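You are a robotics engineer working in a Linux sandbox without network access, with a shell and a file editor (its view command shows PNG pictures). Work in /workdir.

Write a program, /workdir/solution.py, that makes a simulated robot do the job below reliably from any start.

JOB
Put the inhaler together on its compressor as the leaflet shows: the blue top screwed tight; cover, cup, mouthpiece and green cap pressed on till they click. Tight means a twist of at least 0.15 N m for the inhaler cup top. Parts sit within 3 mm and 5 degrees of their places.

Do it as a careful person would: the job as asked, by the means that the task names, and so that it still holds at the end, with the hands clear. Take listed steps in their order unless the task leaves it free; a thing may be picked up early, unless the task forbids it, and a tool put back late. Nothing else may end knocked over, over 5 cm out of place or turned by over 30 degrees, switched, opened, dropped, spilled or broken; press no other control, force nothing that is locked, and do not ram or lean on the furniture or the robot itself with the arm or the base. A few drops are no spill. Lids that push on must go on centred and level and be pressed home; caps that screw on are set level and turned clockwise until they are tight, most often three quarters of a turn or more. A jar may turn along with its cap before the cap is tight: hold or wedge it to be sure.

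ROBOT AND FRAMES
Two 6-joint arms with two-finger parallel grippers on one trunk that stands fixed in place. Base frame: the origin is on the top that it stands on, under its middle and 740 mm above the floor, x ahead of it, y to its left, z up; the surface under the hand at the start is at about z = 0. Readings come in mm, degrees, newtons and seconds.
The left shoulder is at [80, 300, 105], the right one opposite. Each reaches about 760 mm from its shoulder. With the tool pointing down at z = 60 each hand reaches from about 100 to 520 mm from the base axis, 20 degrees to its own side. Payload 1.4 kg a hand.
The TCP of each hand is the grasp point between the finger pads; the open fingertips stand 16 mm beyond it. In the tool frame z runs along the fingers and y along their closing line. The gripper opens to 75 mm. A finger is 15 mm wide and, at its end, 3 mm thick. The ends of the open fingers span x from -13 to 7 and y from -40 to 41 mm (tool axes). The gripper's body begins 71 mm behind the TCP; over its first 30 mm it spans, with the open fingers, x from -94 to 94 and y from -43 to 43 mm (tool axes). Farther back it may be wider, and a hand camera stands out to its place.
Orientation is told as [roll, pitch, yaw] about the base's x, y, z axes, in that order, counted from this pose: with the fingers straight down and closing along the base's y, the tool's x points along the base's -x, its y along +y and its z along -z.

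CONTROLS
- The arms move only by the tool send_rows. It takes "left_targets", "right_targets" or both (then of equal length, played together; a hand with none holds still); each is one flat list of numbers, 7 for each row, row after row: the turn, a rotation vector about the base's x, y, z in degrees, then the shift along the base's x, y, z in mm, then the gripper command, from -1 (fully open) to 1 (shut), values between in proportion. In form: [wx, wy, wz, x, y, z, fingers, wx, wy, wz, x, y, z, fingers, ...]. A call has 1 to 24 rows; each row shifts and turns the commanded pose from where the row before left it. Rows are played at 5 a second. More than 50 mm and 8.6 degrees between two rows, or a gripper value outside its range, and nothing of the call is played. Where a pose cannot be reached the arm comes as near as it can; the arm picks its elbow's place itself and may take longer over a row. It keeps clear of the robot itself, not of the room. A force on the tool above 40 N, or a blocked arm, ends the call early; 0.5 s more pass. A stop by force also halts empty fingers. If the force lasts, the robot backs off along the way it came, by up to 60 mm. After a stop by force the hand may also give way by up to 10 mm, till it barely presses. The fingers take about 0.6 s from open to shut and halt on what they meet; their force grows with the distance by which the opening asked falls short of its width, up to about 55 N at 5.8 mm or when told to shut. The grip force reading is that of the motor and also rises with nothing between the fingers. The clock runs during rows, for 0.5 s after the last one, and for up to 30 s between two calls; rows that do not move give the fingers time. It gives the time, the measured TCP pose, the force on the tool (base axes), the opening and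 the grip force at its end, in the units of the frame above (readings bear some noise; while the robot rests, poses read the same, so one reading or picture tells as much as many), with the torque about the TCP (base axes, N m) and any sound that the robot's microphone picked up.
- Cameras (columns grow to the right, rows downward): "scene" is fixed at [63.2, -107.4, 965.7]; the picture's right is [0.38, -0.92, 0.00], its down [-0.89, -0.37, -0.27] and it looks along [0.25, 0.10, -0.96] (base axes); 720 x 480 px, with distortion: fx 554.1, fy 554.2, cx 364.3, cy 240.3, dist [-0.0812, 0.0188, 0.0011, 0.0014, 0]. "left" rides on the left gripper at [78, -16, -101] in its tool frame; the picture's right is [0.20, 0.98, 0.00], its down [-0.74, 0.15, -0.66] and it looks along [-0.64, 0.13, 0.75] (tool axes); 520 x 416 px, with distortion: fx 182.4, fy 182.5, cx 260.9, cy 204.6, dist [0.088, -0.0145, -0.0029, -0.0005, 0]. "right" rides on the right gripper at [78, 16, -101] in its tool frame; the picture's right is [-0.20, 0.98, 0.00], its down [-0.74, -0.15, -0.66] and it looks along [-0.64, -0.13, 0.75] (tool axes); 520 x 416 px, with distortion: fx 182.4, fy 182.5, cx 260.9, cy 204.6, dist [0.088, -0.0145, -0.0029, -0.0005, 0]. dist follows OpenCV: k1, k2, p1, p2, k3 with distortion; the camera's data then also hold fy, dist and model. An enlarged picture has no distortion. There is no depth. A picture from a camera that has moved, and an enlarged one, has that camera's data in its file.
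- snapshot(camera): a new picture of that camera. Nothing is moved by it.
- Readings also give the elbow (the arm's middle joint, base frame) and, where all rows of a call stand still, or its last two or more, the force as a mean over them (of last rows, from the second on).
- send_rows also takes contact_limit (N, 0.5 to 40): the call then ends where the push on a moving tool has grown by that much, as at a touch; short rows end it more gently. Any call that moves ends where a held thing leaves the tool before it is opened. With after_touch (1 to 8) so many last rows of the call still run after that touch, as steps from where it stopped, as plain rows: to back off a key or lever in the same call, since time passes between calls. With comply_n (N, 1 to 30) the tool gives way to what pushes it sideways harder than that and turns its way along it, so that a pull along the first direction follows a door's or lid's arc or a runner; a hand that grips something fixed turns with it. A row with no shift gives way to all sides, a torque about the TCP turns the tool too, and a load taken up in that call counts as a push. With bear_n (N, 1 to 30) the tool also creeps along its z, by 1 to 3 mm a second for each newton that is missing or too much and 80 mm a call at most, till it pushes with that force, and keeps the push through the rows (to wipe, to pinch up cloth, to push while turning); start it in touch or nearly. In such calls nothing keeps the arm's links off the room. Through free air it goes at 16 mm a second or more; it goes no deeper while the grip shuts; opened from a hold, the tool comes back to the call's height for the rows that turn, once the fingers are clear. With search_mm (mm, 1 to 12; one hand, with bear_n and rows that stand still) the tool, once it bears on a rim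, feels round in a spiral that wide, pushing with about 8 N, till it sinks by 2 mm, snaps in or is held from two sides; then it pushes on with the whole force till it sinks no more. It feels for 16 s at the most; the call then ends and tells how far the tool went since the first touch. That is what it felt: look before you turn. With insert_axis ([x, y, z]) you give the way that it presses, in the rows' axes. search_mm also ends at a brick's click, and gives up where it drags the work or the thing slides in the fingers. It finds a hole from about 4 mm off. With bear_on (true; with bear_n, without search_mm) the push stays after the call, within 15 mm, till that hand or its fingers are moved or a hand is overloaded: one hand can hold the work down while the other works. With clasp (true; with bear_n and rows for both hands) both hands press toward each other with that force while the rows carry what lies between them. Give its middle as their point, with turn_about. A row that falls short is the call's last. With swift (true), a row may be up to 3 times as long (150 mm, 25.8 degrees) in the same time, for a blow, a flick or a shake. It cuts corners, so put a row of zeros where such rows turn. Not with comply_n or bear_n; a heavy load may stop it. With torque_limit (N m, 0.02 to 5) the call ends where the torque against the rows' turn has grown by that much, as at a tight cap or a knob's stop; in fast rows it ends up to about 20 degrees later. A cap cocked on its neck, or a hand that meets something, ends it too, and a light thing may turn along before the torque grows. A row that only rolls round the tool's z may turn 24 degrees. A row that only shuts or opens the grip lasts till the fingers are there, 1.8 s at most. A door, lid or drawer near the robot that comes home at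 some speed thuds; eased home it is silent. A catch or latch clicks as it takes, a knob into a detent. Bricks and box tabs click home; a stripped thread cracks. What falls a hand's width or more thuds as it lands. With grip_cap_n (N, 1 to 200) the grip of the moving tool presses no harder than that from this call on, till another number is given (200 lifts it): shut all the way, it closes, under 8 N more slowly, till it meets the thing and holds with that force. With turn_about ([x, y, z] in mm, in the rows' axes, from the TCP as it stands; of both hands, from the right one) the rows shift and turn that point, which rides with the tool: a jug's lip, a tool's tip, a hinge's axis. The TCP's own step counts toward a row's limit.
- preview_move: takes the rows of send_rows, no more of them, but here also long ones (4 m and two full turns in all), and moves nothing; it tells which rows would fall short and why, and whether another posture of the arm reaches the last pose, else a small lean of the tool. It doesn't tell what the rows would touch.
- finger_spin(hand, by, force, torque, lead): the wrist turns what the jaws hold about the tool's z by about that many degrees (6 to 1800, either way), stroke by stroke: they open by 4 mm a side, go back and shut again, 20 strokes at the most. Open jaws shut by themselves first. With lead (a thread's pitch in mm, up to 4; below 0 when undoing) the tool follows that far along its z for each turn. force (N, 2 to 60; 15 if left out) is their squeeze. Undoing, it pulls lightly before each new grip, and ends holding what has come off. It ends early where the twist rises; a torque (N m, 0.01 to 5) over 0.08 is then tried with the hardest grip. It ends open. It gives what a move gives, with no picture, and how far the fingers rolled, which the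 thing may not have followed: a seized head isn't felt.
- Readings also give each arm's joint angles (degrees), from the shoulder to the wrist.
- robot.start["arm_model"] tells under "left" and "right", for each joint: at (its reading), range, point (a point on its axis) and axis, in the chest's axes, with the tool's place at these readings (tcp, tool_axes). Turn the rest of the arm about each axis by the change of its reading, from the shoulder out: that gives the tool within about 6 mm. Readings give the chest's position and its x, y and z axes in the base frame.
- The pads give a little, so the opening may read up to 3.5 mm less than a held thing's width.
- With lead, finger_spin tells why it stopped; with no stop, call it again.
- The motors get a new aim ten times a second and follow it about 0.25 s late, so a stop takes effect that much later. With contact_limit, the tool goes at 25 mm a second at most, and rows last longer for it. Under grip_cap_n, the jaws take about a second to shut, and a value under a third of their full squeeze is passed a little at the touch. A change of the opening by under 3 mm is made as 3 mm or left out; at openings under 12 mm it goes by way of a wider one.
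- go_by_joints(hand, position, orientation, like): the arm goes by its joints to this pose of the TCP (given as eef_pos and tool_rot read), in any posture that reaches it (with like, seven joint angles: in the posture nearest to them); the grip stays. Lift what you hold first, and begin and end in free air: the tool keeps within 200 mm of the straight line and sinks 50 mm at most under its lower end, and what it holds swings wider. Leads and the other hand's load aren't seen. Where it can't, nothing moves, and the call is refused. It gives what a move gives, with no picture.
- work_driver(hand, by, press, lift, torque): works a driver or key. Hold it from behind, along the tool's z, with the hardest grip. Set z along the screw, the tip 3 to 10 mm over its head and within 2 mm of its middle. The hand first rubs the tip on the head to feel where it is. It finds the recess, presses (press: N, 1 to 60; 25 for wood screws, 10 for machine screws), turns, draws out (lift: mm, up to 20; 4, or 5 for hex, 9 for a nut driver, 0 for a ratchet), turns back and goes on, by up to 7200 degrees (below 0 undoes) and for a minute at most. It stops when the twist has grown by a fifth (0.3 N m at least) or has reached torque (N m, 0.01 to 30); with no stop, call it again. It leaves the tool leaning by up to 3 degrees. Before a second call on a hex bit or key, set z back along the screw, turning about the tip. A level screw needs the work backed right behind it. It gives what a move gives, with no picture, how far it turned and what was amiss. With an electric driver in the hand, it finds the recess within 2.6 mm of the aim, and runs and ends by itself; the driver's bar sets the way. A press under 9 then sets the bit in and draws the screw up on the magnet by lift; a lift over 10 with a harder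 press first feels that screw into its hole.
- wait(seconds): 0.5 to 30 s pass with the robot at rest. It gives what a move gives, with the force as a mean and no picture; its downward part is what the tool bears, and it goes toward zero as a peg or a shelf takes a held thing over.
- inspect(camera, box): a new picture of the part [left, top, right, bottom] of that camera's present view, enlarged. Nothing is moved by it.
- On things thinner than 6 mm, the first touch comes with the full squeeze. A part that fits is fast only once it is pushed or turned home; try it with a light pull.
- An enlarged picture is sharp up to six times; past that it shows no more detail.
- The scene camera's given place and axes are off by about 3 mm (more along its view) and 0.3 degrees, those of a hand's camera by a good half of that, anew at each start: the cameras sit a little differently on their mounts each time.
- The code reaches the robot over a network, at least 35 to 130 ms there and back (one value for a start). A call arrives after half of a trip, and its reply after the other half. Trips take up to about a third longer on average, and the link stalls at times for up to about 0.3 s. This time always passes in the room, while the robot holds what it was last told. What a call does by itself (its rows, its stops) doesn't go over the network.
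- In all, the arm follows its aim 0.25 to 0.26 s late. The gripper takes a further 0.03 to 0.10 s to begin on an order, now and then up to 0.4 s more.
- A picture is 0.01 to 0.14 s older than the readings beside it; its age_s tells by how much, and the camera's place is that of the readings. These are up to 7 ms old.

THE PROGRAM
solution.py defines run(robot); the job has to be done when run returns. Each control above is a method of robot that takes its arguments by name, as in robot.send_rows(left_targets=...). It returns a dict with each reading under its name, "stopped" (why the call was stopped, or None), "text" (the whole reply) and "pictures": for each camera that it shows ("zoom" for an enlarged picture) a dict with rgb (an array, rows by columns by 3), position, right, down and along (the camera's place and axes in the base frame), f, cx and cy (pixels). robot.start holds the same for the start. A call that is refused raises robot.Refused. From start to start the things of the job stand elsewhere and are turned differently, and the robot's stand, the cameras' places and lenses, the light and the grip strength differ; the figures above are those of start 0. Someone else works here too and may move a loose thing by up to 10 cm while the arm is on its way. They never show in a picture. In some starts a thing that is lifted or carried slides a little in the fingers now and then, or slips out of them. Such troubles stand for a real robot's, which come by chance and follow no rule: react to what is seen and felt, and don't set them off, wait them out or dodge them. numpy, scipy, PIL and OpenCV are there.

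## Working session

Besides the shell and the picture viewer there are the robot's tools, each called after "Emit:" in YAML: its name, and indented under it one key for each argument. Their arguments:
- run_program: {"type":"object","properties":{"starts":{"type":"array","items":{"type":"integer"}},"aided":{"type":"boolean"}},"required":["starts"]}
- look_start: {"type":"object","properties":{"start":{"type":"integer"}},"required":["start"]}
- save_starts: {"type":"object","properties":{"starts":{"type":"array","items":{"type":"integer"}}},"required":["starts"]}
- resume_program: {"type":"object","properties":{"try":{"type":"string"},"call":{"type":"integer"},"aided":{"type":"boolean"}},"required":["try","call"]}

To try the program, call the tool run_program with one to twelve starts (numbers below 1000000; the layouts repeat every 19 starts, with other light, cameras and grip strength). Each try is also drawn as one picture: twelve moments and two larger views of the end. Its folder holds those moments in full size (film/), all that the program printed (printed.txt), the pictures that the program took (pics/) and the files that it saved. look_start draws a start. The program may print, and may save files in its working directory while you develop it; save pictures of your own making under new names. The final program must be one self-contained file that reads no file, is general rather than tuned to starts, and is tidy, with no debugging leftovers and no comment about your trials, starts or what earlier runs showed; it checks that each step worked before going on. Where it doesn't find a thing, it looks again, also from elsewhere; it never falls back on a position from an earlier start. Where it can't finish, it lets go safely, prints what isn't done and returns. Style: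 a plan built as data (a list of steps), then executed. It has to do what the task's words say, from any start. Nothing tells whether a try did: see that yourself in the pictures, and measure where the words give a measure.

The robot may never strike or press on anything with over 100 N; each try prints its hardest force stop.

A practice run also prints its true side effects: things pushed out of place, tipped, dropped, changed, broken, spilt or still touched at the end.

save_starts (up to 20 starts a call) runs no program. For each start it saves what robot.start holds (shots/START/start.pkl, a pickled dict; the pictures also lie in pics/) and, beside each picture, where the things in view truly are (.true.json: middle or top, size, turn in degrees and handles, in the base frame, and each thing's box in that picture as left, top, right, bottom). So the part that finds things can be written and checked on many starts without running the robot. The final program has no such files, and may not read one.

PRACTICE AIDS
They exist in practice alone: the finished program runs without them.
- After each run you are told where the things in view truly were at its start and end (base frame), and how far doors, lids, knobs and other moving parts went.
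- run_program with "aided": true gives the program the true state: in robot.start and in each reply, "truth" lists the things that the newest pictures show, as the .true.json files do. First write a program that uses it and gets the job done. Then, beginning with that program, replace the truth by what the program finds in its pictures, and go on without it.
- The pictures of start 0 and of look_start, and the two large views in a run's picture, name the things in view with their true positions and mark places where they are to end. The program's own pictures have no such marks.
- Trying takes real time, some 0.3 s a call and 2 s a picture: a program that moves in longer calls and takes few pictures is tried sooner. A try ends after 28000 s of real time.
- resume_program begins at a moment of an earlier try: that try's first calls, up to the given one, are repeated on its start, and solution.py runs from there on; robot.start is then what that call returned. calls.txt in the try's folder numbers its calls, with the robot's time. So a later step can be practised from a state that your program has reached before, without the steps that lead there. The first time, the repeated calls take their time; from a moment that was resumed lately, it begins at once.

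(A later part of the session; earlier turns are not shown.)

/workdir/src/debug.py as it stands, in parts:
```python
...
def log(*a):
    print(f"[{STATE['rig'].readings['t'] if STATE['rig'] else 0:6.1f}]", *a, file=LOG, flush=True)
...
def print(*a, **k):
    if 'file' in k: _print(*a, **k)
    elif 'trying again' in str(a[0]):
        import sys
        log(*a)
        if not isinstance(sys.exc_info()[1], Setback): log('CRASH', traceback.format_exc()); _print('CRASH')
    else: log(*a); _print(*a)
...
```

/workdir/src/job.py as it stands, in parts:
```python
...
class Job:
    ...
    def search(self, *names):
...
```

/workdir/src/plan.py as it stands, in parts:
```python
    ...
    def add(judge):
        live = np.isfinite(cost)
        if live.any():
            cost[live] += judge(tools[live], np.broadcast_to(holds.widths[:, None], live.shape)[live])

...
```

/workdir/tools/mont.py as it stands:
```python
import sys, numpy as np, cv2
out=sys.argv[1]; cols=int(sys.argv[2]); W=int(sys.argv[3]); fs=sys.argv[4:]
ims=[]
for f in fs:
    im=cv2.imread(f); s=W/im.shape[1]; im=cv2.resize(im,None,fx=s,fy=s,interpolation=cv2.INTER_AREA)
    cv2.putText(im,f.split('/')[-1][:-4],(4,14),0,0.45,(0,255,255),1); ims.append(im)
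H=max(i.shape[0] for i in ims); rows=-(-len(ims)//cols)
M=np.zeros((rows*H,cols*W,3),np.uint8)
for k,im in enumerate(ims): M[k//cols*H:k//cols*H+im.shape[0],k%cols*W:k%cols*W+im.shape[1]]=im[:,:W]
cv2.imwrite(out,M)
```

```bash
cd /workdir && awk '/DONE cover/{f=1} f' runs/024_start36/log.txt | sed -E 's/ err \[.*\]//' | cut -c1-175 | head -75
```

```text
[ 167.4] DONE cover real 263
[ 167.4] plan cup left via [250.  146.   26.9] tilt 90 w 37.8 alpha 70 h 11 q [ 64  42  67  56  75 -41] [ 31  -9 133  46  71 -58] 6.6s
[ 179.3]   wide l ok sup 0.75 n 141 [-5.7 -4.3  3.6] [-0.4  0.2 -0.2] ov056
[ 179.3]  recognise cup 0.69 [ 249.8 -134.2   28.5] tilt 90 dir 73 0.7s ov057 cup true [253.0, -128.0, 27.0] yaw -16.0 tilt 90 z [5.0, 49.0]
[ 185.8]   atpick [0.5 0.4 1.3] F [-0.9  2.5 -0.1]
[ 190.9]   grip cup sup 0.42/0.41/0.42 n 211 [0.1 2.2 0.9] [-0.5  0.7 -0.8] op 36.7 21.2 ov058
[ 198.5]   wide l ok sup 0.87 n 55 [ 1.   1.5 -6. ] [0.7 0.3 0.2] ov059
[ 198.5]   grip cup sup 0.44/0.44/0.44 n 211 [ 0.9  1.1 -0.3] [-0.2 -2.5 -0.3] op 36.7 26.5 ov060
[ 205.2] plan cup left final w 37.8 alpha 60 h 35 q [ -3  -8 144  46  58  86] [ 65  13 108  23 139  44] 0.8s
[ 216.6]   wide l ok sup 0.97 n 46 [-5.3  3.2 -0.4] [ 0.6  0.7 -0.2] ov061
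[ 216.6]  recognise cup 0.77 [245.3 171.8  24.5] tilt 90 dir 90 0.4s ov062 cup true [247.0, 178.0, 27.0] yaw 0.0 tilt 90 z [5.0, 49.0]
[ 221.1]   atpick [ 0.3  0.  -0.9] F [ 0.7  1.  -0.5]
[ 226.2]   grip cup sup 0.48/0.48/0.48 n 183 [-0.1  2.2  2.4] [ 0.3 -0.1 -1.3] op 36.7 26.6 ov063
[ 226.2] plan cup left final w 37.8 alpha 60 h 36 q [ -4 -12 141  55  59  85] [ 66  13 106  26 140  43] 6.5s
[ 242.6]   wide l ok sup 0.60 n 110 [ 0.9 -1.6  5.3] [-1.7  0.4  0.1] ov064
[ 242.6]   grip cup sup 0.38/0.38/0.38 n 113 [0.7 0.1 0.6] [-0.2 -0.2  0.3] op 36.7 26.4 ov065
[ 242.6]   close l ok sup 0.60 n 175 [-0.4  0.1  0.9] [-0.1  0.2 -0.1] ov066 ov067
[ 242.6] seat cup miss [-0.8  2.8 29.8] tilt 2.2  ERR 0.8 0.9 -0.6 truetilt 2
[ 254.5]   trim [-0.1  0.1 -0.9] F [ 0.8 -0.3 -0.3]
[ 254.5]   wide l ok sup 0.60 n 108 [0.8 0.4 0. ] [-0.1  0.   0.1] ov068
[ 254.5]   grip cup sup 0.38/0.38/0.38 n 124 [-0.2  0.   0.1] [-0.  -0.5  0. ] op 36.7 26.3 ov069
[ 254.5]   close l ok sup 0.57 n 186 [0.  0.2 0.1] [ 0.  -0.1  0. ] ov070 ov071
[ 254.5] seat cup miss [-0.  -0.3 19.3] tilt 1.1  ERR 0.2 0.6 -0.1 truetilt 0
[ 257.5]   push dip [-0.6  0.2  1.8] F [ 0.   3.8 -0.8] op 36.7
[ 259.8]   push line [0.9 1.1 0.2] F [ 1.1 -3.6  0.8] op 36.7
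[ 261.2]   push line [ 0.7  0.9 -0.2] F [ 0.9 -2.4  2.3] op 36.7
[ 262.6]   push 6 [-0.4  0.3 -1.7] F [ 0.2 -1.4  6.4] op 36.7
[ 263.9]   push 9 [-0.4  0.3 -2.7] F [ 0.  -2.4  9.8] op 36.7
[ 265.3]   push 12 [-1.   0.5 -3.4] F [ 0.1 -1.2 13.2] op 36.7
[ 266.7]    >> send_rows None snap
[ 266.7]   push 15 [-1.8  1.9 -4.9] F [-0.5  0.2 13.7] op 36.7
[ 268.4]   push 18 [ 0.4  1.1 -1.3] F [ 0.   1.1 -0.6] op 36.7
[ 272.1]   wide l ok sup 0.55 n 161 [-0.9 -0.4 -0.1] [ 0.1 -0.3 -0.4] ov072
[ 272.1]   close l ok sup 0.40 n 197 [ 0.1 -0.3  0.6] [-0.3  0.1  0.1] ov073 ov074
[ 272.1] onseat cup none ov075 cup true [335.0, -36.0, 100.0] yaw -172.0 tilt 0 z [76.0, 124.0]
[ 272.1] SETBACK the cup isn't on its seat
[ 272.1] cup: the cup isn't on its seat; trying again
[ 284.4] onseat cup 0.32 [0.  0.3 0.9] tilt 0.5 yaw 0.0 0s ov076 cup true [335.0, -36.0, 100.0] yaw -172.0 tilt 0 z [76.0, 124.0] 
[ 284.4]  recognise cup 0.46 [ 70.2 210.4  18.9] tilt 90 dir -0 0.5s ov077 cup true [335.0, -36.0, 100.0] yaw -172.0 tilt 0 z [76.0, 124.0]
[ 284.4]  recognise cup 0.41 [  48.  -221.3   18.9] tilt 90 dir 179 1.5s ov078 cup true [335.0, -36.0, 100.0] yaw -172.0 tilt 0 z [76.0, 124.0]
[ 284.4]  recognise cup 0.25 [ 611.6 -499.4   18.8] tilt 90 dir 19 0.7s ov079 cup true [335.0, -36.0, 100.0] yaw -172.0 tilt 0 z [76.0, 124.0]
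[ 284.4]  recognise cup 0.26 [16.3 12.4 18.9] tilt 91 dir 57 0.4s ov080 cup true [335.0, -36.0, 100.0] yaw -172.0 tilt 0 z [76.0, 124.0]
[ 284.4]  recognise cup 0.29 [533.6 139.4  19.1] tilt 90 dir 89 0.4s ov081 cup true [335.0, -36.0, 100.0] yaw -172.0 tilt 0 z [76.0, 124.0]
[ 284.4]  recognise cup 0.40 [288.1  57.6  94.2] tilt 86 dir 88 0.4s ov082 cup true [335.0, -36.0, 100.0] yaw -172.0 tilt 0 z [76.0, 124.0]
[ 284.4]  recognise cup 0.47 [364.2  54.2  94. ] tilt 85 dir 88 0.5s ov083 cup true [335.0, -36.0, 100.0] yaw -172.0 tilt 0 z [76.0, 124.0]
[ 284.4]  recognise cup 0.39 [331.5 -42.2  99.8] tilt 6 dir -24 0.5s ov084 cup true [335.0, -36.0, 100.0] yaw -172.0 tilt 0 z [76.0, 124.0]
[ 284.4]  recognise cup 0.39 [331.  -42.1 101.5] tilt 6 dir -26 1.0s ov085 cup true [335.0, -36.0, 100.0] yaw -172.0 tilt 0 z [76.0, 124.0]
[ 284.4]  recognise cup 0.28 [531.7 130.6  92.2] tilt 79 dir 76 0.6s ov086 cup true [335.0, -36.0, 100.0] yaw -172.0 tilt 0 z [76.0, 124.0]
[ 284.4] plan cup left final w 37.8 alpha 30 h 47 q [  9  15 119  36  34 102] [ 45  23  77  59  67 -43] 0.9s
[ 298.6]   wide l ok sup 0.74 n 261 [-5.5 -1.7 -9.3] [ 0.9 -0.3 -0.9] ov087
[ 298.6]  recognise cup 0.35 [367.   71.3  97.4] tilt 87 dir -2 0.8s ov088 cup true [335.0, -36.0, 100.0] yaw -172.0 tilt 0 z [76.0, 124.0]
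[ 298.6]  recognise cup 0.33 [347.8  85.7  95.3] tilt 92 dir -2 1.0s ov089 cup true [335.0, -36.0, 100.0] yaw -172.0 tilt 0 z [76.0, 124.0]
[ 307.1] onseat cup 0.32 [0.  0.3 0.8] tilt 0.4 yaw 0.0 0s ov090 cup true [335.0, -36.0, 100.0] yaw -172.0 tilt 0 z [76.0, 124.0] 
[ 307.1]  recognise cup 0.46 [ 70.2 210.4  18.9] tilt 90 dir -0 0.6s ov091 cup true [335.0, -36.0, 100.0] yaw -172.0 tilt 0 z [76.0, 124.0]
[ 307.1]  recognise cup 0.41 [  48.  -221.3   18.9] tilt 90 dir 179 0.5s ov092 cup true [335.0, -36.0, 100.0] yaw -172.0 tilt 0 z [76.0, 124.0]
[ 307.1]  recognise cup 0.25 [ 614.1 -498.5   18.9] tilt 90 dir 19 0.7s ov093 cup true [335.0, -36.0, 100.0] yaw -172.0 tilt 0 z [76.0, 124.0]
[ 307.1]  recognise cup 0.26 [16.4 12.4 18.8] tilt 91 dir 57 0.5s ov094 cup true [335.0, -36.0, 100.0] yaw -172.0 tilt 0 z [76.0, 124.0]
[ 307.1]  recognise cup 0.29 [533.6 139.4  19.1] tilt 90 dir 89 0.9s ov095 cup true [335.0, -36.0, 100.0] yaw -172.0 tilt 0 z [76.0, 124.0]
[ 307.1]  recognise cup 0.40 [288.1  57.6  94.2] tilt 86 dir 88 0.5s ov096 cup true [335.0, -36.0, 100.0] yaw -172.0 tilt 0 z [76.0, 124.0]
[ 307.1]  recognise cup 0.47 [364.2  54.2  94. ] tilt 85 dir 88 0.6s ov097 cup true [335.0, -36.0, 100.0] yaw -172.0 tilt 0 z [76.0, 124.0]
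[ 307.1]  recognise cup 0.40 [333.  -43.2 100.5] tilt 1 dir 63 0.7s ov098 cup true [335.0, -36.0, 100.0] yaw -172.0 tilt 0 z [76.0, 124.0]
[ 307.1]  recognise cup 0.39 [331.  -42.1 101.7] tilt 6 dir -26 0.7s ov099 cup true [335.0, -36.0, 100.0] yaw -172.0 tilt 0 z [76.0, 124.0]
[ 307.1]  recognise cup 0.28 [531.7 130.6  92.7] tilt 82 dir 77 0.7s ov100 cup true [335.0, -36.0, 100.0] yaw -172.0 tilt 0 z [76.0, 124.0]
[ 307.1] plan cup left final w 37.8 alpha 30 h 47 q [ 18   8 111  40  37 -64] [  66   26   82   67  119 -104] 1.0s
[ 324.8]   wide l ok sup 0.76 n 164 [ 2.9 -4.4  2.7] [-0.8 -0.   0. ] ov101
[ 324.8]  recognise cup 0.38 [365.1  36.7  94.8] tilt 90 dir 10 0.5s ov102 cup true [335.0, -36.0, 100.0] yaw -172.0 tilt 0 z [76.0, 124.0]
[ 324.8]  recognise cup 0.37 [365.2  20.1  96.9] tilt 91 dir -3 0.7s ov103 cup true [335.0, -36.0, 100.0] yaw -172.0 tilt 0 z [76.0, 124.0]
[ 337.7] onseat cup 0.32 [0.  0.3 0.8] tilt 0.4 yaw 0.0 0s ov104 cup true [335.0, -36.0, 100.0] yaw -172.0 tilt 0 z [76.0, 124.0] 
[ 337.7]  recognise cup 0.46 [ 70.2 210.4  18.9] tilt 90 dir -0 0.5s ov105 cup true [335.0, -36.0, 100.0] yaw -172.0 tilt 0 z [76.0, 124.0]
[ 337.7]  recognise cup 0.41 [  48.  -221.3   18.9] tilt 90 dir 179 0.7s ov106 cup true [335.0, -36.0, 100.0] yaw -172.0 tilt 0 z [76.0, 124.0]
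[ 337.7]  recognise cup 0.25 [ 611.5 -499.5   18.8] tilt 90 dir 19 0.7s ov107 cup true [335.0, -36.0, 100.0] yaw -172.0 tilt 0 z [76.0, 124.0]
[ 337.7]  recognise cup 0.25 [16.4 12.4 18.9] tilt 90 dir 57 0.6s ov108 cup true [335.0, -36.0, 100.0] yaw -172.0 tilt 0 z [76.0, 124.0]
[ 337.7]  recognise cup 0.29 [533.6 139.4  19.1] tilt 90 dir 89 0.6s ov109 cup true [335.0, -36.0, 100.0] yaw -172.0 tilt 0 z [76.0, 124.0]
[ 337.7]  recognise cup 0.40 [288.1  57.6  94.2] tilt 86 dir 88 0.6s ov110 cup true [335.0, -36.0, 100.0] yaw -172.0 tilt 0 z [76.0, 124.0]
[ 337.7]  recognise cup 0.47 [364.2  54.2  94. ] tilt 85 dir 88 0.6s ov111 cup true [335.0, -36.0, 100.0] yaw -172.0 tilt 0 z [76.0, 124.0]
```

```bash
cd /workdir && python tools/mont.py /tmp/m.png 3 500 runs/024_start36/ov{074,075,076,077,083,088}.jpg; grep -h "onseat" runs/02[34]_start*/log.txt | grep -v "start36" | awk '{for(i=1;i<=NF;i++) if($i=="onseat"){print $(i+1), $(i+2)}}' | sort | awk '{a[$1]=a[$1]" "$2} END{for(k in a) print k, substr(a[k],1,150)}'
```

```text
cap  0.60 0.61 0.61 0.61 0.62 0.63 0.65 0.65 0.65 0.66 0.66 0.67 0.67 0.68 0.70 0.70 0.70 0.74
mouthpiece  0.39 0.39 0.41 0.41 0.41 0.41 0.42 0.42 0.43 0.44 0.44 0.44 0.44 0.44 0.44 0.44 0.45 0.45 0.45 0.45 0.45 0.46 0.46 0.46 0.46 0.46 0.46 0.46 0.46 0.46
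cup  0.29 0.32 0.32 0.32 0.32 0.32 0.32 0.32 0.32 0.32 0.32 0.32 0.32 0.32 0.32 0.32 0.32 0.32 0.32 0.33 0.33 0.36 0.36 0.37 0.39 0.40 0.40 0.40 0.40 0.40
cone  0.29 0.31 0.33 0.35 0.45 0.52 0.52 0.53 0.53 0.54 0.54 0.54 0.55 0.57 0.60 0.62 0.63 0.64 0.64 0.70 0.71 none
top  0.33 0.35 0.37 0.37 0.38 0.38 0.38 0.39 0.39 0.40 0.40 0.40 0.40 0.41 0.41 0.41 0.41 0.42 0.42 0.42 0.42 0.42 0.42 0.43 0.43 0.43 0.43 0.44 0.45 0.45
filter  0.42 0.44 0.50 0.50 0.50 0.52 0.58 0.60 0.61 0.62 0.63 0.64 0.64 0.66 0.68 0.70 0.71 0.72 0.73 0.74 0.75 0.77 0.78 0.79 0.80 0.84
cover  0.38 0.39 0.41 0.44 0.45 0.45 0.45 0.45 0.46 0.47 0.47 0.48 0.48 0.48 0.48 0.49 0.50 0.50 0.51 0.52 0.54 0.55 0.59 none
```

View /tmp/m.png

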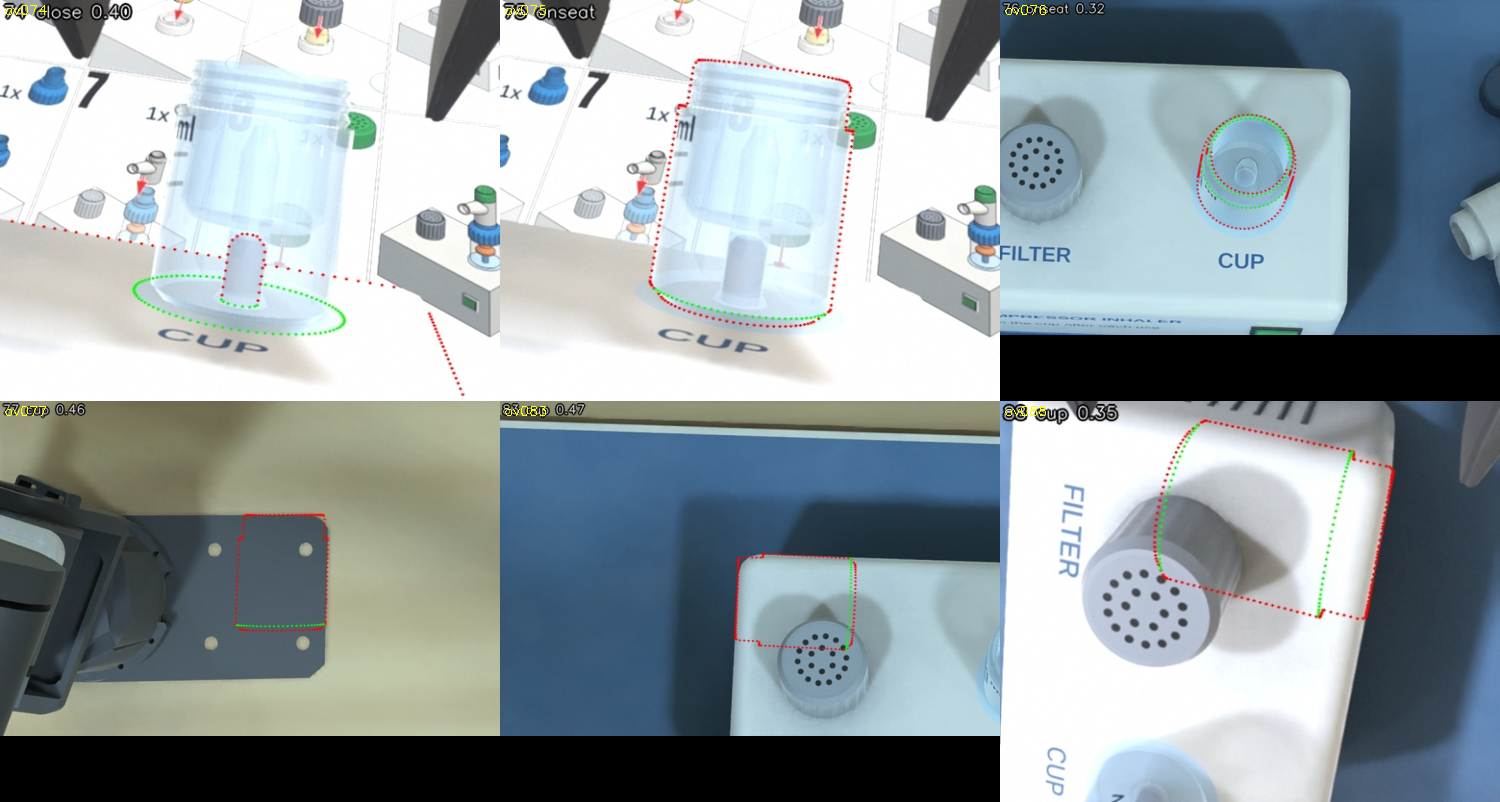

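```bash
cd /workdir && head -42 runs/024_start57/log.txt | sed -E 's/ err \[.*\]//' | cut -c1-150; echo ...; grep -n "compressor \[" runs/024_start57/log.txt | head -2 | cut -c1-150; awk '/DONE top/{f=1} f' runs/024_start57/log.txt | sed -E 's/ err \[.*\]//' | cut -c1-165 | head -30
```

```text
[  14.2] compressor none compressor true [418.0, -25.0, 49.0] yaw 89.0 tilt 0 z [8.0, 89.0]
[  22.8] compressor none compressor true [418.0, -25.0, 49.0] yaw 89.0 tilt 0 z [8.0, 89.0]
[  28.9]   wide l ok sup 0.94 n 30 [ 0.9 -3.1 -0.4] [-0.8 -0.3  2.4] ov001
[  28.9] compressor none compressor true [418.0, -25.0, 49.0] yaw 89.0 tilt 0 z [8.0, 89.0]
[  35.7]   wide l ok sup 0.77 n 64 [-0.9 -1.2 -0.6] [-0.2  0.2  0.1] ov002
[  35.7] compressor none compressor true [418.0, -25.0, 49.0] yaw 89.0 tilt 0 z [8.0, 89.0]
[  41.0]   wide l ok sup 0.80 n 146 [4.9 0.5 0.3] [-0.   0.4  0.2] ov003
[  41.0] compressor none compressor true [418.0, -25.0, 49.0] yaw 89.0 tilt 0 z [8.0, 89.0]
[  46.7]   wide l ok sup 0.63 n 128 [-1.4 -0.1  1.7] [0.3 0.3 0.2] ov004
[  46.7] compressor none compressor true [418.0, -25.0, 49.0] yaw 89.0 tilt 0 z [8.0, 89.0]
[  52.3]   wide l ok sup 0.54 n 90 [-1.2 -0.3  0.1] [-0.1  0.2 -0.2] ov005
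[  52.3] compressor none compressor true [418.0, -25.0, 49.0] yaw 89.0 tilt 0 z [8.0, 89.0]
[  71.5]   wide r FAIL sup 0.98 n 10 [ 8.7 -5.   2.1] [-0.7 -2.  -4.1] ov006
[  71.5]   wide r FAIL sup 0.98 n 10 [ 8.7 -4.9  2.1] [-0.7 -2.  -4.2] ov007
[  71.5] compressor none compressor true [418.0, -25.0, 49.0] yaw 89.0 tilt 0 z [8.0, 89.0]
[  78.2]   wide r ok sup 0.68 n 50 [-34.9   7.1 -12.8] [ 1.7  7.2 -2.2] ov008
[  78.2] compressor none compressor true [418.0, -25.0, 49.0] yaw 89.0 tilt 0 z [8.0, 89.0]
[  83.4]   wide r FAIL sup 0.35 n 146 [ 12.7  14.  -14.9] [ 0.4 -1.3 -1.7] ov009
[  83.4]   wide r ok sup 0.76 n 142 [32.   4.4 20.9] [ 3.5 -5.2 -2. ] ov010
[  83.4] compressor none compressor true [418.0, -25.0, 49.0] yaw 89.0 tilt 0 z [8.0, 89.0]
[  89.2]   wide r ok sup 0.67 n 129 [ 1.1 -1.1 -3.7] [ 0.  -0.5 -0.1] ov011
[  89.2] compressor none compressor true [418.0, -25.0, 49.0] yaw 89.0 tilt 0 z [8.0, 89.0]
[  94.8]   wide r ok sup 0.65 n 89 [-0.1 -1.7 -0.5] [-0.4  0.1  0.1] ov012
[  94.8] compressor none compressor true [418.0, -25.0, 49.0] yaw 89.0 tilt 0 z [8.0, 89.0]
[ 107.0] SETBACK not found: compressor, filter, cover, cup, cone, top, mouthpiece, cap
[ 107.0] compressor none compressor true [418.0, -25.0, 49.0] yaw 89.0 tilt 0 z [8.0, 89.0]
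[ 112.5] compressor none compressor true [418.0, -25.0, 49.0] yaw 89.0 tilt 0 z [8.0, 89.0]
[ 118.6]   wide l ok sup 0.94 n 31 [0.1 2.5 0.3] [ 0.4 -0.  -0.2] ov013
[ 118.6] compressor none compressor true [418.0, -25.0, 49.0] yaw 89.0 tilt 0 z [8.0, 89.0]
[ 125.2]   wide l ok sup 0.78 n 63 [-1.  -1.6 -0.5] [-0.3  0.2 -0.1] ov014
[ 125.2] compressor none compressor true [418.0, -25.0, 49.0] yaw 89.0 tilt 0 z [8.0, 89.0]
[ 130.4]   wide l ok sup 0.82 n 144 [ 2.7 -1.1  0.4] [-0.2  0.1  0.2] ov015
[ 130.4] compressor none compressor true [418.0, -25.0, 49.0] yaw 89.0 tilt 0 z [8.0, 89.0]
[ 136.0]   wide l ok sup 0.63 n 128 [-0.8  0.2  1. ] [0.2 0.2 0.2] ov016
[ 136.0] compressor none compressor true [418.0, -25.0, 49.0] yaw 89.0 tilt 0 z [8.0, 89.0]
[ 141.6]   wide l ok sup 0.54 n 93 [-1.2 -0.3 -0.3] [-0.1  0.2 -0.2] ov017
[ 141.6] compressor none compressor true [418.0, -25.0, 49.0] yaw 89.0 tilt 0 z [8.0, 89.0]
[ 161.0]   wide r FAIL sup 0.55 n 6 [-0.7 -6.7  0. ] [-1.2  0.  -0.5] ov018
[ 161.0]   wide r FAIL sup 0.54 n 6 [-0.5 -6.6  0. ] [-1.3  0.1 -0.4] ov019
[ 161.0] compressor none compressor true [418.0, -25.0, 49.0] yaw 89.0 tilt 0 z [8.0, 89.0]
[ 167.7]   wide r ok sup 0.62 n 60 [3.8 0.8 1.7] [ 0.  -0.8  0.2] ov020
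[ 167.7] compressor none compressor true [418.0, -25.0, 49.0] yaw 89.0 tilt 0 z [8.0, 89.0]
...
196:[ 745.3] compressor [414.5 -20.8  -0. ] 89.1 ov089 compressor true [418.0, -25.0, 49.0] yaw 89.0 tilt 0 z [8.0, 89.0]
[1636.0] DONE top real 2032
[1648.4]  recognise mouthpiece 0.33 [ 394.8 -179.6   22.7] tilt 90 dir 103 0.8s ov248 mouthpiece true [369.0, -147.0, 30.0] yaw -105.0 tilt 9 z [2.0, 58.0]
[1648.4]  recognise mouthpiece 0.43 [ 508.2 -509.6   14. ] tilt 90 dir 19 1.0s ov249 mouthpiece true [369.0, -147.0, 30.0] yaw -105.0 tilt 9 z [2.0, 58.0]
[1648.4]  recognise mouthpiece 0.41 [ 164.1 -585.5   13.9] tilt 90 dir 2 1.0s ov250 mouthpiece true [369.0, -147.0, 30.0] yaw -105.0 tilt 9 z [2.0, 58.0]
[1648.4]  recognise mouthpiece 0.42 [ 399.1 -545.5   14.6] tilt 89 dir -169 1.0s ov251 mouthpiece true [369.0, -147.0, 30.0] yaw -105.0 tilt 9 z [2.0, 58.0]
[1648.4]  recognise mouthpiece 0.40 [ 373.7 -550.3   16. ] tilt 90 dir 13 1.1s ov252 mouthpiece true [369.0, -147.0, 30.0] yaw -105.0 tilt 9 z [2.0, 58.0]
[1661.5]  recognise mouthpiece 0.34 [ 370.4 -185.    20.1] tilt 90 dir -4 0.8s ov253 mouthpiece true [369.0, -147.0, 30.0] yaw -105.0 tilt 9 z [2.0, 58.0]
[1661.5]  recognise mouthpiece 0.41 [ 399.1 -546.    14.5] tilt 89 dir -170 1.0s ov254 mouthpiece true [369.0, -147.0, 30.0] yaw -105.0 tilt 9 z [2.0, 58.0]
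[1661.5]  recognise mouthpiece 0.43 [ 508.2 -509.6   14. ] tilt 90 dir 19 1.0s ov255 mouthpiece true [369.0, -147.0, 30.0] yaw -105.0 tilt 9 z [2.0, 58.0]
[1661.5]  recognise mouthpiece 0.38 [ 154.5 -586.4   13.7] tilt 90 dir -179 1.1s ov256 mouthpiece true [369.0, -147.0, 30.0] yaw -105.0 tilt 9 z [2.0, 58.0]
[1661.5]  recognise mouthpiece 0.41 [ 373.7 -550.3   16. ] tilt 90 dir 13 1.1s ov257 mouthpiece true [369.0, -147.0, 30.0] yaw -105.0 tilt 9 z [2.0, 58.0]
[1672.7]   wide l ok sup 0.92 n 30 [-1.  -1.9 -0.2] [-0.3  0.2 -0.6] ov258
[1672.7]  recognise mouthpiece 0.28 [ 77.  380.1  14. ] tilt 90 dir 6 1.1s ov259 mouthpiece true [369.0, -147.0, 30.0] yaw -105.0 tilt 9 z [2.0, 58.0]
[1672.7]  recognise mouthpiece 0.23 [ 88.5 370.2  14.7] tilt 90 dir 85 1.0s ov260 mouthpiece true [369.0, -147.0, 30.0] yaw -105.0 tilt 9 z [2.0, 58.0]
[1681.1]   wide l ok sup 0.72 n 104 [ 0.3 -1.5 -5.4] [0.5 0.5 0.2] ov261
[1681.1]  recognise mouthpiece 0.33 [515.5 145.5  14.9] tilt 91 dir 89 0.7s ov262 mouthpiece true [369.0, -147.0, 30.0] yaw -105.0 tilt 9 z [2.0, 58.0]
[1681.1]  recognise mouthpiece 0.26 [510.9  70.8  14.1] tilt 90 dir -147 0.8s ov263 mouthpiece true [369.0, -147.0, 30.0] yaw -105.0 tilt 9 z [2.0, 58.0]
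[1687.8]   wide l ok sup 0.92 n 159 [-0.1  0.2  1.2] [-0.2 -0.2  0.1] ov264
[1687.8]  recognise mouthpiece 0.41 [ 408.3 -181.7   19.9] tilt 90 dir 102 1.1s ov265 mouthpiece true [369.0, -147.0, 30.0] yaw -105.0 tilt 9 z [2.0, 58.0]
[1687.8]  recognise mouthpiece 0.17 [513.4  22.4  23.5] tilt 1 dir -55 0.6s ov266 mouthpiece true [369.0, -147.0, 30.0] yaw -105.0 tilt 9 z [2.0, 58.0]
[1687.8]  recognise mouthpiece 0.44 [ 402.9 -174.8   22.5] tilt 90 dir 106 0.9s ov267 mouthpiece true [369.0, -147.0, 30.0] yaw -105.0 tilt 9 z [2.0, 58.0]
[1687.8]  recognise mouthpiece 0.36 [518.3 152.   14. ] tilt 91 dir 88 0.8s ov268 mouthpiece true [369.0, -147.0, 30.0] yaw -105.0 tilt 9 z [2.0, 58.0]
[1687.8]  recognise mouthpiece 0.47 [ 368.8 -563.6   13.7] tilt 90 dir -163 1.5s ov269 mouthpiece true [369.0, -147.0, 30.0] yaw -105.0 tilt 9 z [2.0, 58.0]
[1687.8] plan mouthpiece right final w 28.9 alpha 50 h 11 q [-47  18 113  21  58 -54] [ 20  33  76  63  39 105] 10.3s
[1721.6]   wide r FAIL sup 0.25 n 53 [ 1.9 -0.8  0.5] [-0.7 -0.3  1. ] ov270
[1721.6]   wide r FAIL sup 0.35 n 57 [ 13.4 -27.4  23.3] [-3.3 -3.1 -0.5] ov271
[1721.6]  recognise mouthpiece 0.28 [ 358.9 -569.1   14.8] tilt 90 dir 20 0.9s ov272 mouthpiece true [369.0, -147.0, 30.0] yaw -105.0 tilt 9 z [2.0, 58.0]
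[1721.6]  recognise mouthpiece 0.28 [ 359.6 -568.6   14.8] tilt 90 dir 21 1.5s ov273 mouthpiece true [369.0, -147.0, 30.0] yaw -105.0 tilt 9 z [2.0, 58.0]
[1733.1]  recognise mouthpiece 0.33 [ 394.7 -179.8   22.8] tilt 90 dir 100 0.8s ov274 mouthpiece true [369.0, -147.0, 30.0] yaw -105.0 tilt 9 z [2.0, 58.0]
[1733.1]  recognise mouthpiece 0.43 [ 508.1 -509.2   14.1] tilt 90 dir 20 1.1s ov275 mouthpiece true [369.0, -147.0, 30.0] yaw -105.0 tilt 9 z [2.0, 58.0]
```

View /workdir/runs/024_start57/pics/008_scene.png

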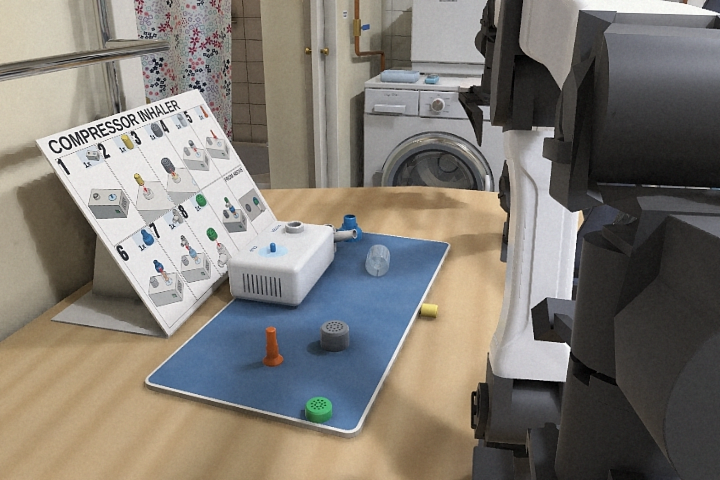

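Emit:
save_starts:
  starts: [58,59,60,61,62,63,64,65,66,67,68,69,70,71,72,73,74,75,76,77]

```text
shots/58: start.pkl, pics/000_scene.true.json, pics/000_right.true.json, pics/000_left.true.json
shots/59: start.pkl, pics/000_scene.true.json, pics/000_right.true.json, pics/000_left.true.json
shots/60: start.pkl, pics/000_scene.true.json, pics/000_right.true.json, pics/000_left.true.json
shots/61: start.pkl, pics/000_scene.true.json, pics/000_right.true.json, pics/000_left.true.json
shots/62: start.pkl, pics/000_scene.true.json, pics/000_right.true.json, pics/000_left.true.json
shots/63: start.pkl, pics/000_scene.true.json, pics/000_right.true.json, pics/000_left.true.json
shots/64: start.pkl, pics/000_scene.true.json, pics/000_right.true.json, pics/000_left.true.json
shots/65: start.pkl, pics/000_scene.true.json, pics/000_right.true.json, pics/000_left.true.json
shots/66: start.pkl, pics/000_scene.true.json, pics/000_right.true.json, pics/000_left.true.json
shots/67: start.pkl, pics/000_scene.true.json, pics/000_right.true.json, pics/000_left.true.json
shots/68: start.pkl, pics/000_scene.true.json, pics/000_right.true.json, pics/000_left.true.json
shots/69: start.pkl, pics/000_scene.true.json, pics/000_right.true.json, pics/000_left.true.json
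shots/70: start.pkl, pics/000_scene.true.json, pics/000_right.true.json, pics/000_left.true.json
shots/71: start.pkl, pics/000_scene.true.json, pics/000_right.true.json, pics/000_left.true.json
shots/72: start.pkl, pics/000_scene.true.json, pics/000_right.true.json, pics/000_left.true.json
shots/73: start.pkl, pics/000_scene.true.json, pics/000_right.true.json, pics/000_left.true.json
shots/74: start.pkl, pics/000_scene.true.json, pics/000_right.true.json, pics/000_left.true.json
shots/75: start.pkl, pics/000_scene.true.json, pics/000_right.true.json, pics/000_left.true.json
shots/76: start.pkl, pics/000_scene.true.json, pics/000_right.true.json, pics/000_left.true.json
shots/77: start.pkl, pics/000_scene.true.json, pics/000_right.true.json, pics/000_left.true.json
```

```bash
cd /workdir && python - <<'EOF'
import re, glob, numpy as np, collections
tr = collections.defaultdict(list); fa = collections.defaultdict(list)
for f in glob.glob('runs/02[34]_start*/log.txt'):
    seen = set()
    for l in open(f):
        m = re.search(r'recognise (\w+) ([\d.]+) \[(.*?)\].* true \[(.*?)\]', l)
        if m:
            p = np.array(m.group(3).split(), float); t = np.array(m.group(4).split(','), float); key = (m.group(1), m.group(2), tuple(np.round(p/10)))
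            if key in seen: continue
            seen.add(key)
            (tr if np.linalg.norm(p - t) < (24 if m.group(1) == 'mouthpiece' else 14) else fa)[m.group(1)].append(float(m.group(2)))
for k in tr: print(k, 'true low', sorted(tr[k])[:12], 'n', len(tr[k]), '| false high', sorted(fa[k])[-8:])
EOF
```

```text
cone true low [0.62, 0.67, 0.68, 0.68, 0.68, 0.69, 0.7, 0.7, 0.7, 0.7, 0.7, 0.71] n 58 | false high [0.0, 0.06, 0.11, 0.29]
cap true low [0.58, 0.59, 0.61, 0.62, 0.63, 0.64, 0.66, 0.66, 0.66, 0.66, 0.66, 0.67] n 47 | false high []
top true low [0.46, 0.5, 0.5, 0.51, 0.52, 0.53, 0.54, 0.54, 0.56, 0.56, 0.56, 0.57] n 52 | false high []
filter true low [0.57, 0.59, 0.6, 0.61, 0.63, 0.63, 0.64, 0.64, 0.67, 0.71, 0.72, 0.73] n 51 | false high []
cover true low [0.56, 0.58, 0.6, 0.6, 0.6, 0.61, 0.63, 0.64, 0.65, 0.66, 0.67, 0.68] n 47 | false high [0.38, 0.38, 0.39, 0.39, 0.39, 0.4, 0.41, 0.44]
cup true low [0.06, 0.38, 0.39, 0.4, 0.55, 0.56, 0.57, 0.61, 0.61, 0.62, 0.63, 0.63] n 62 | false high [0.46, 0.46, 0.46, 0.46, 0.46, 0.47, 0.47, 0.48]
mouthpiece true low [0.1, 0.11, 0.11, 0.12, 0.12, 0.17, 0.18, 0.25, 0.26, 0.27, 0.28, 0.32] n 67 | false high [0.72, 0.76, 0.77, 0.8, 0.81, 0.81, 0.83, 0.84]
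```

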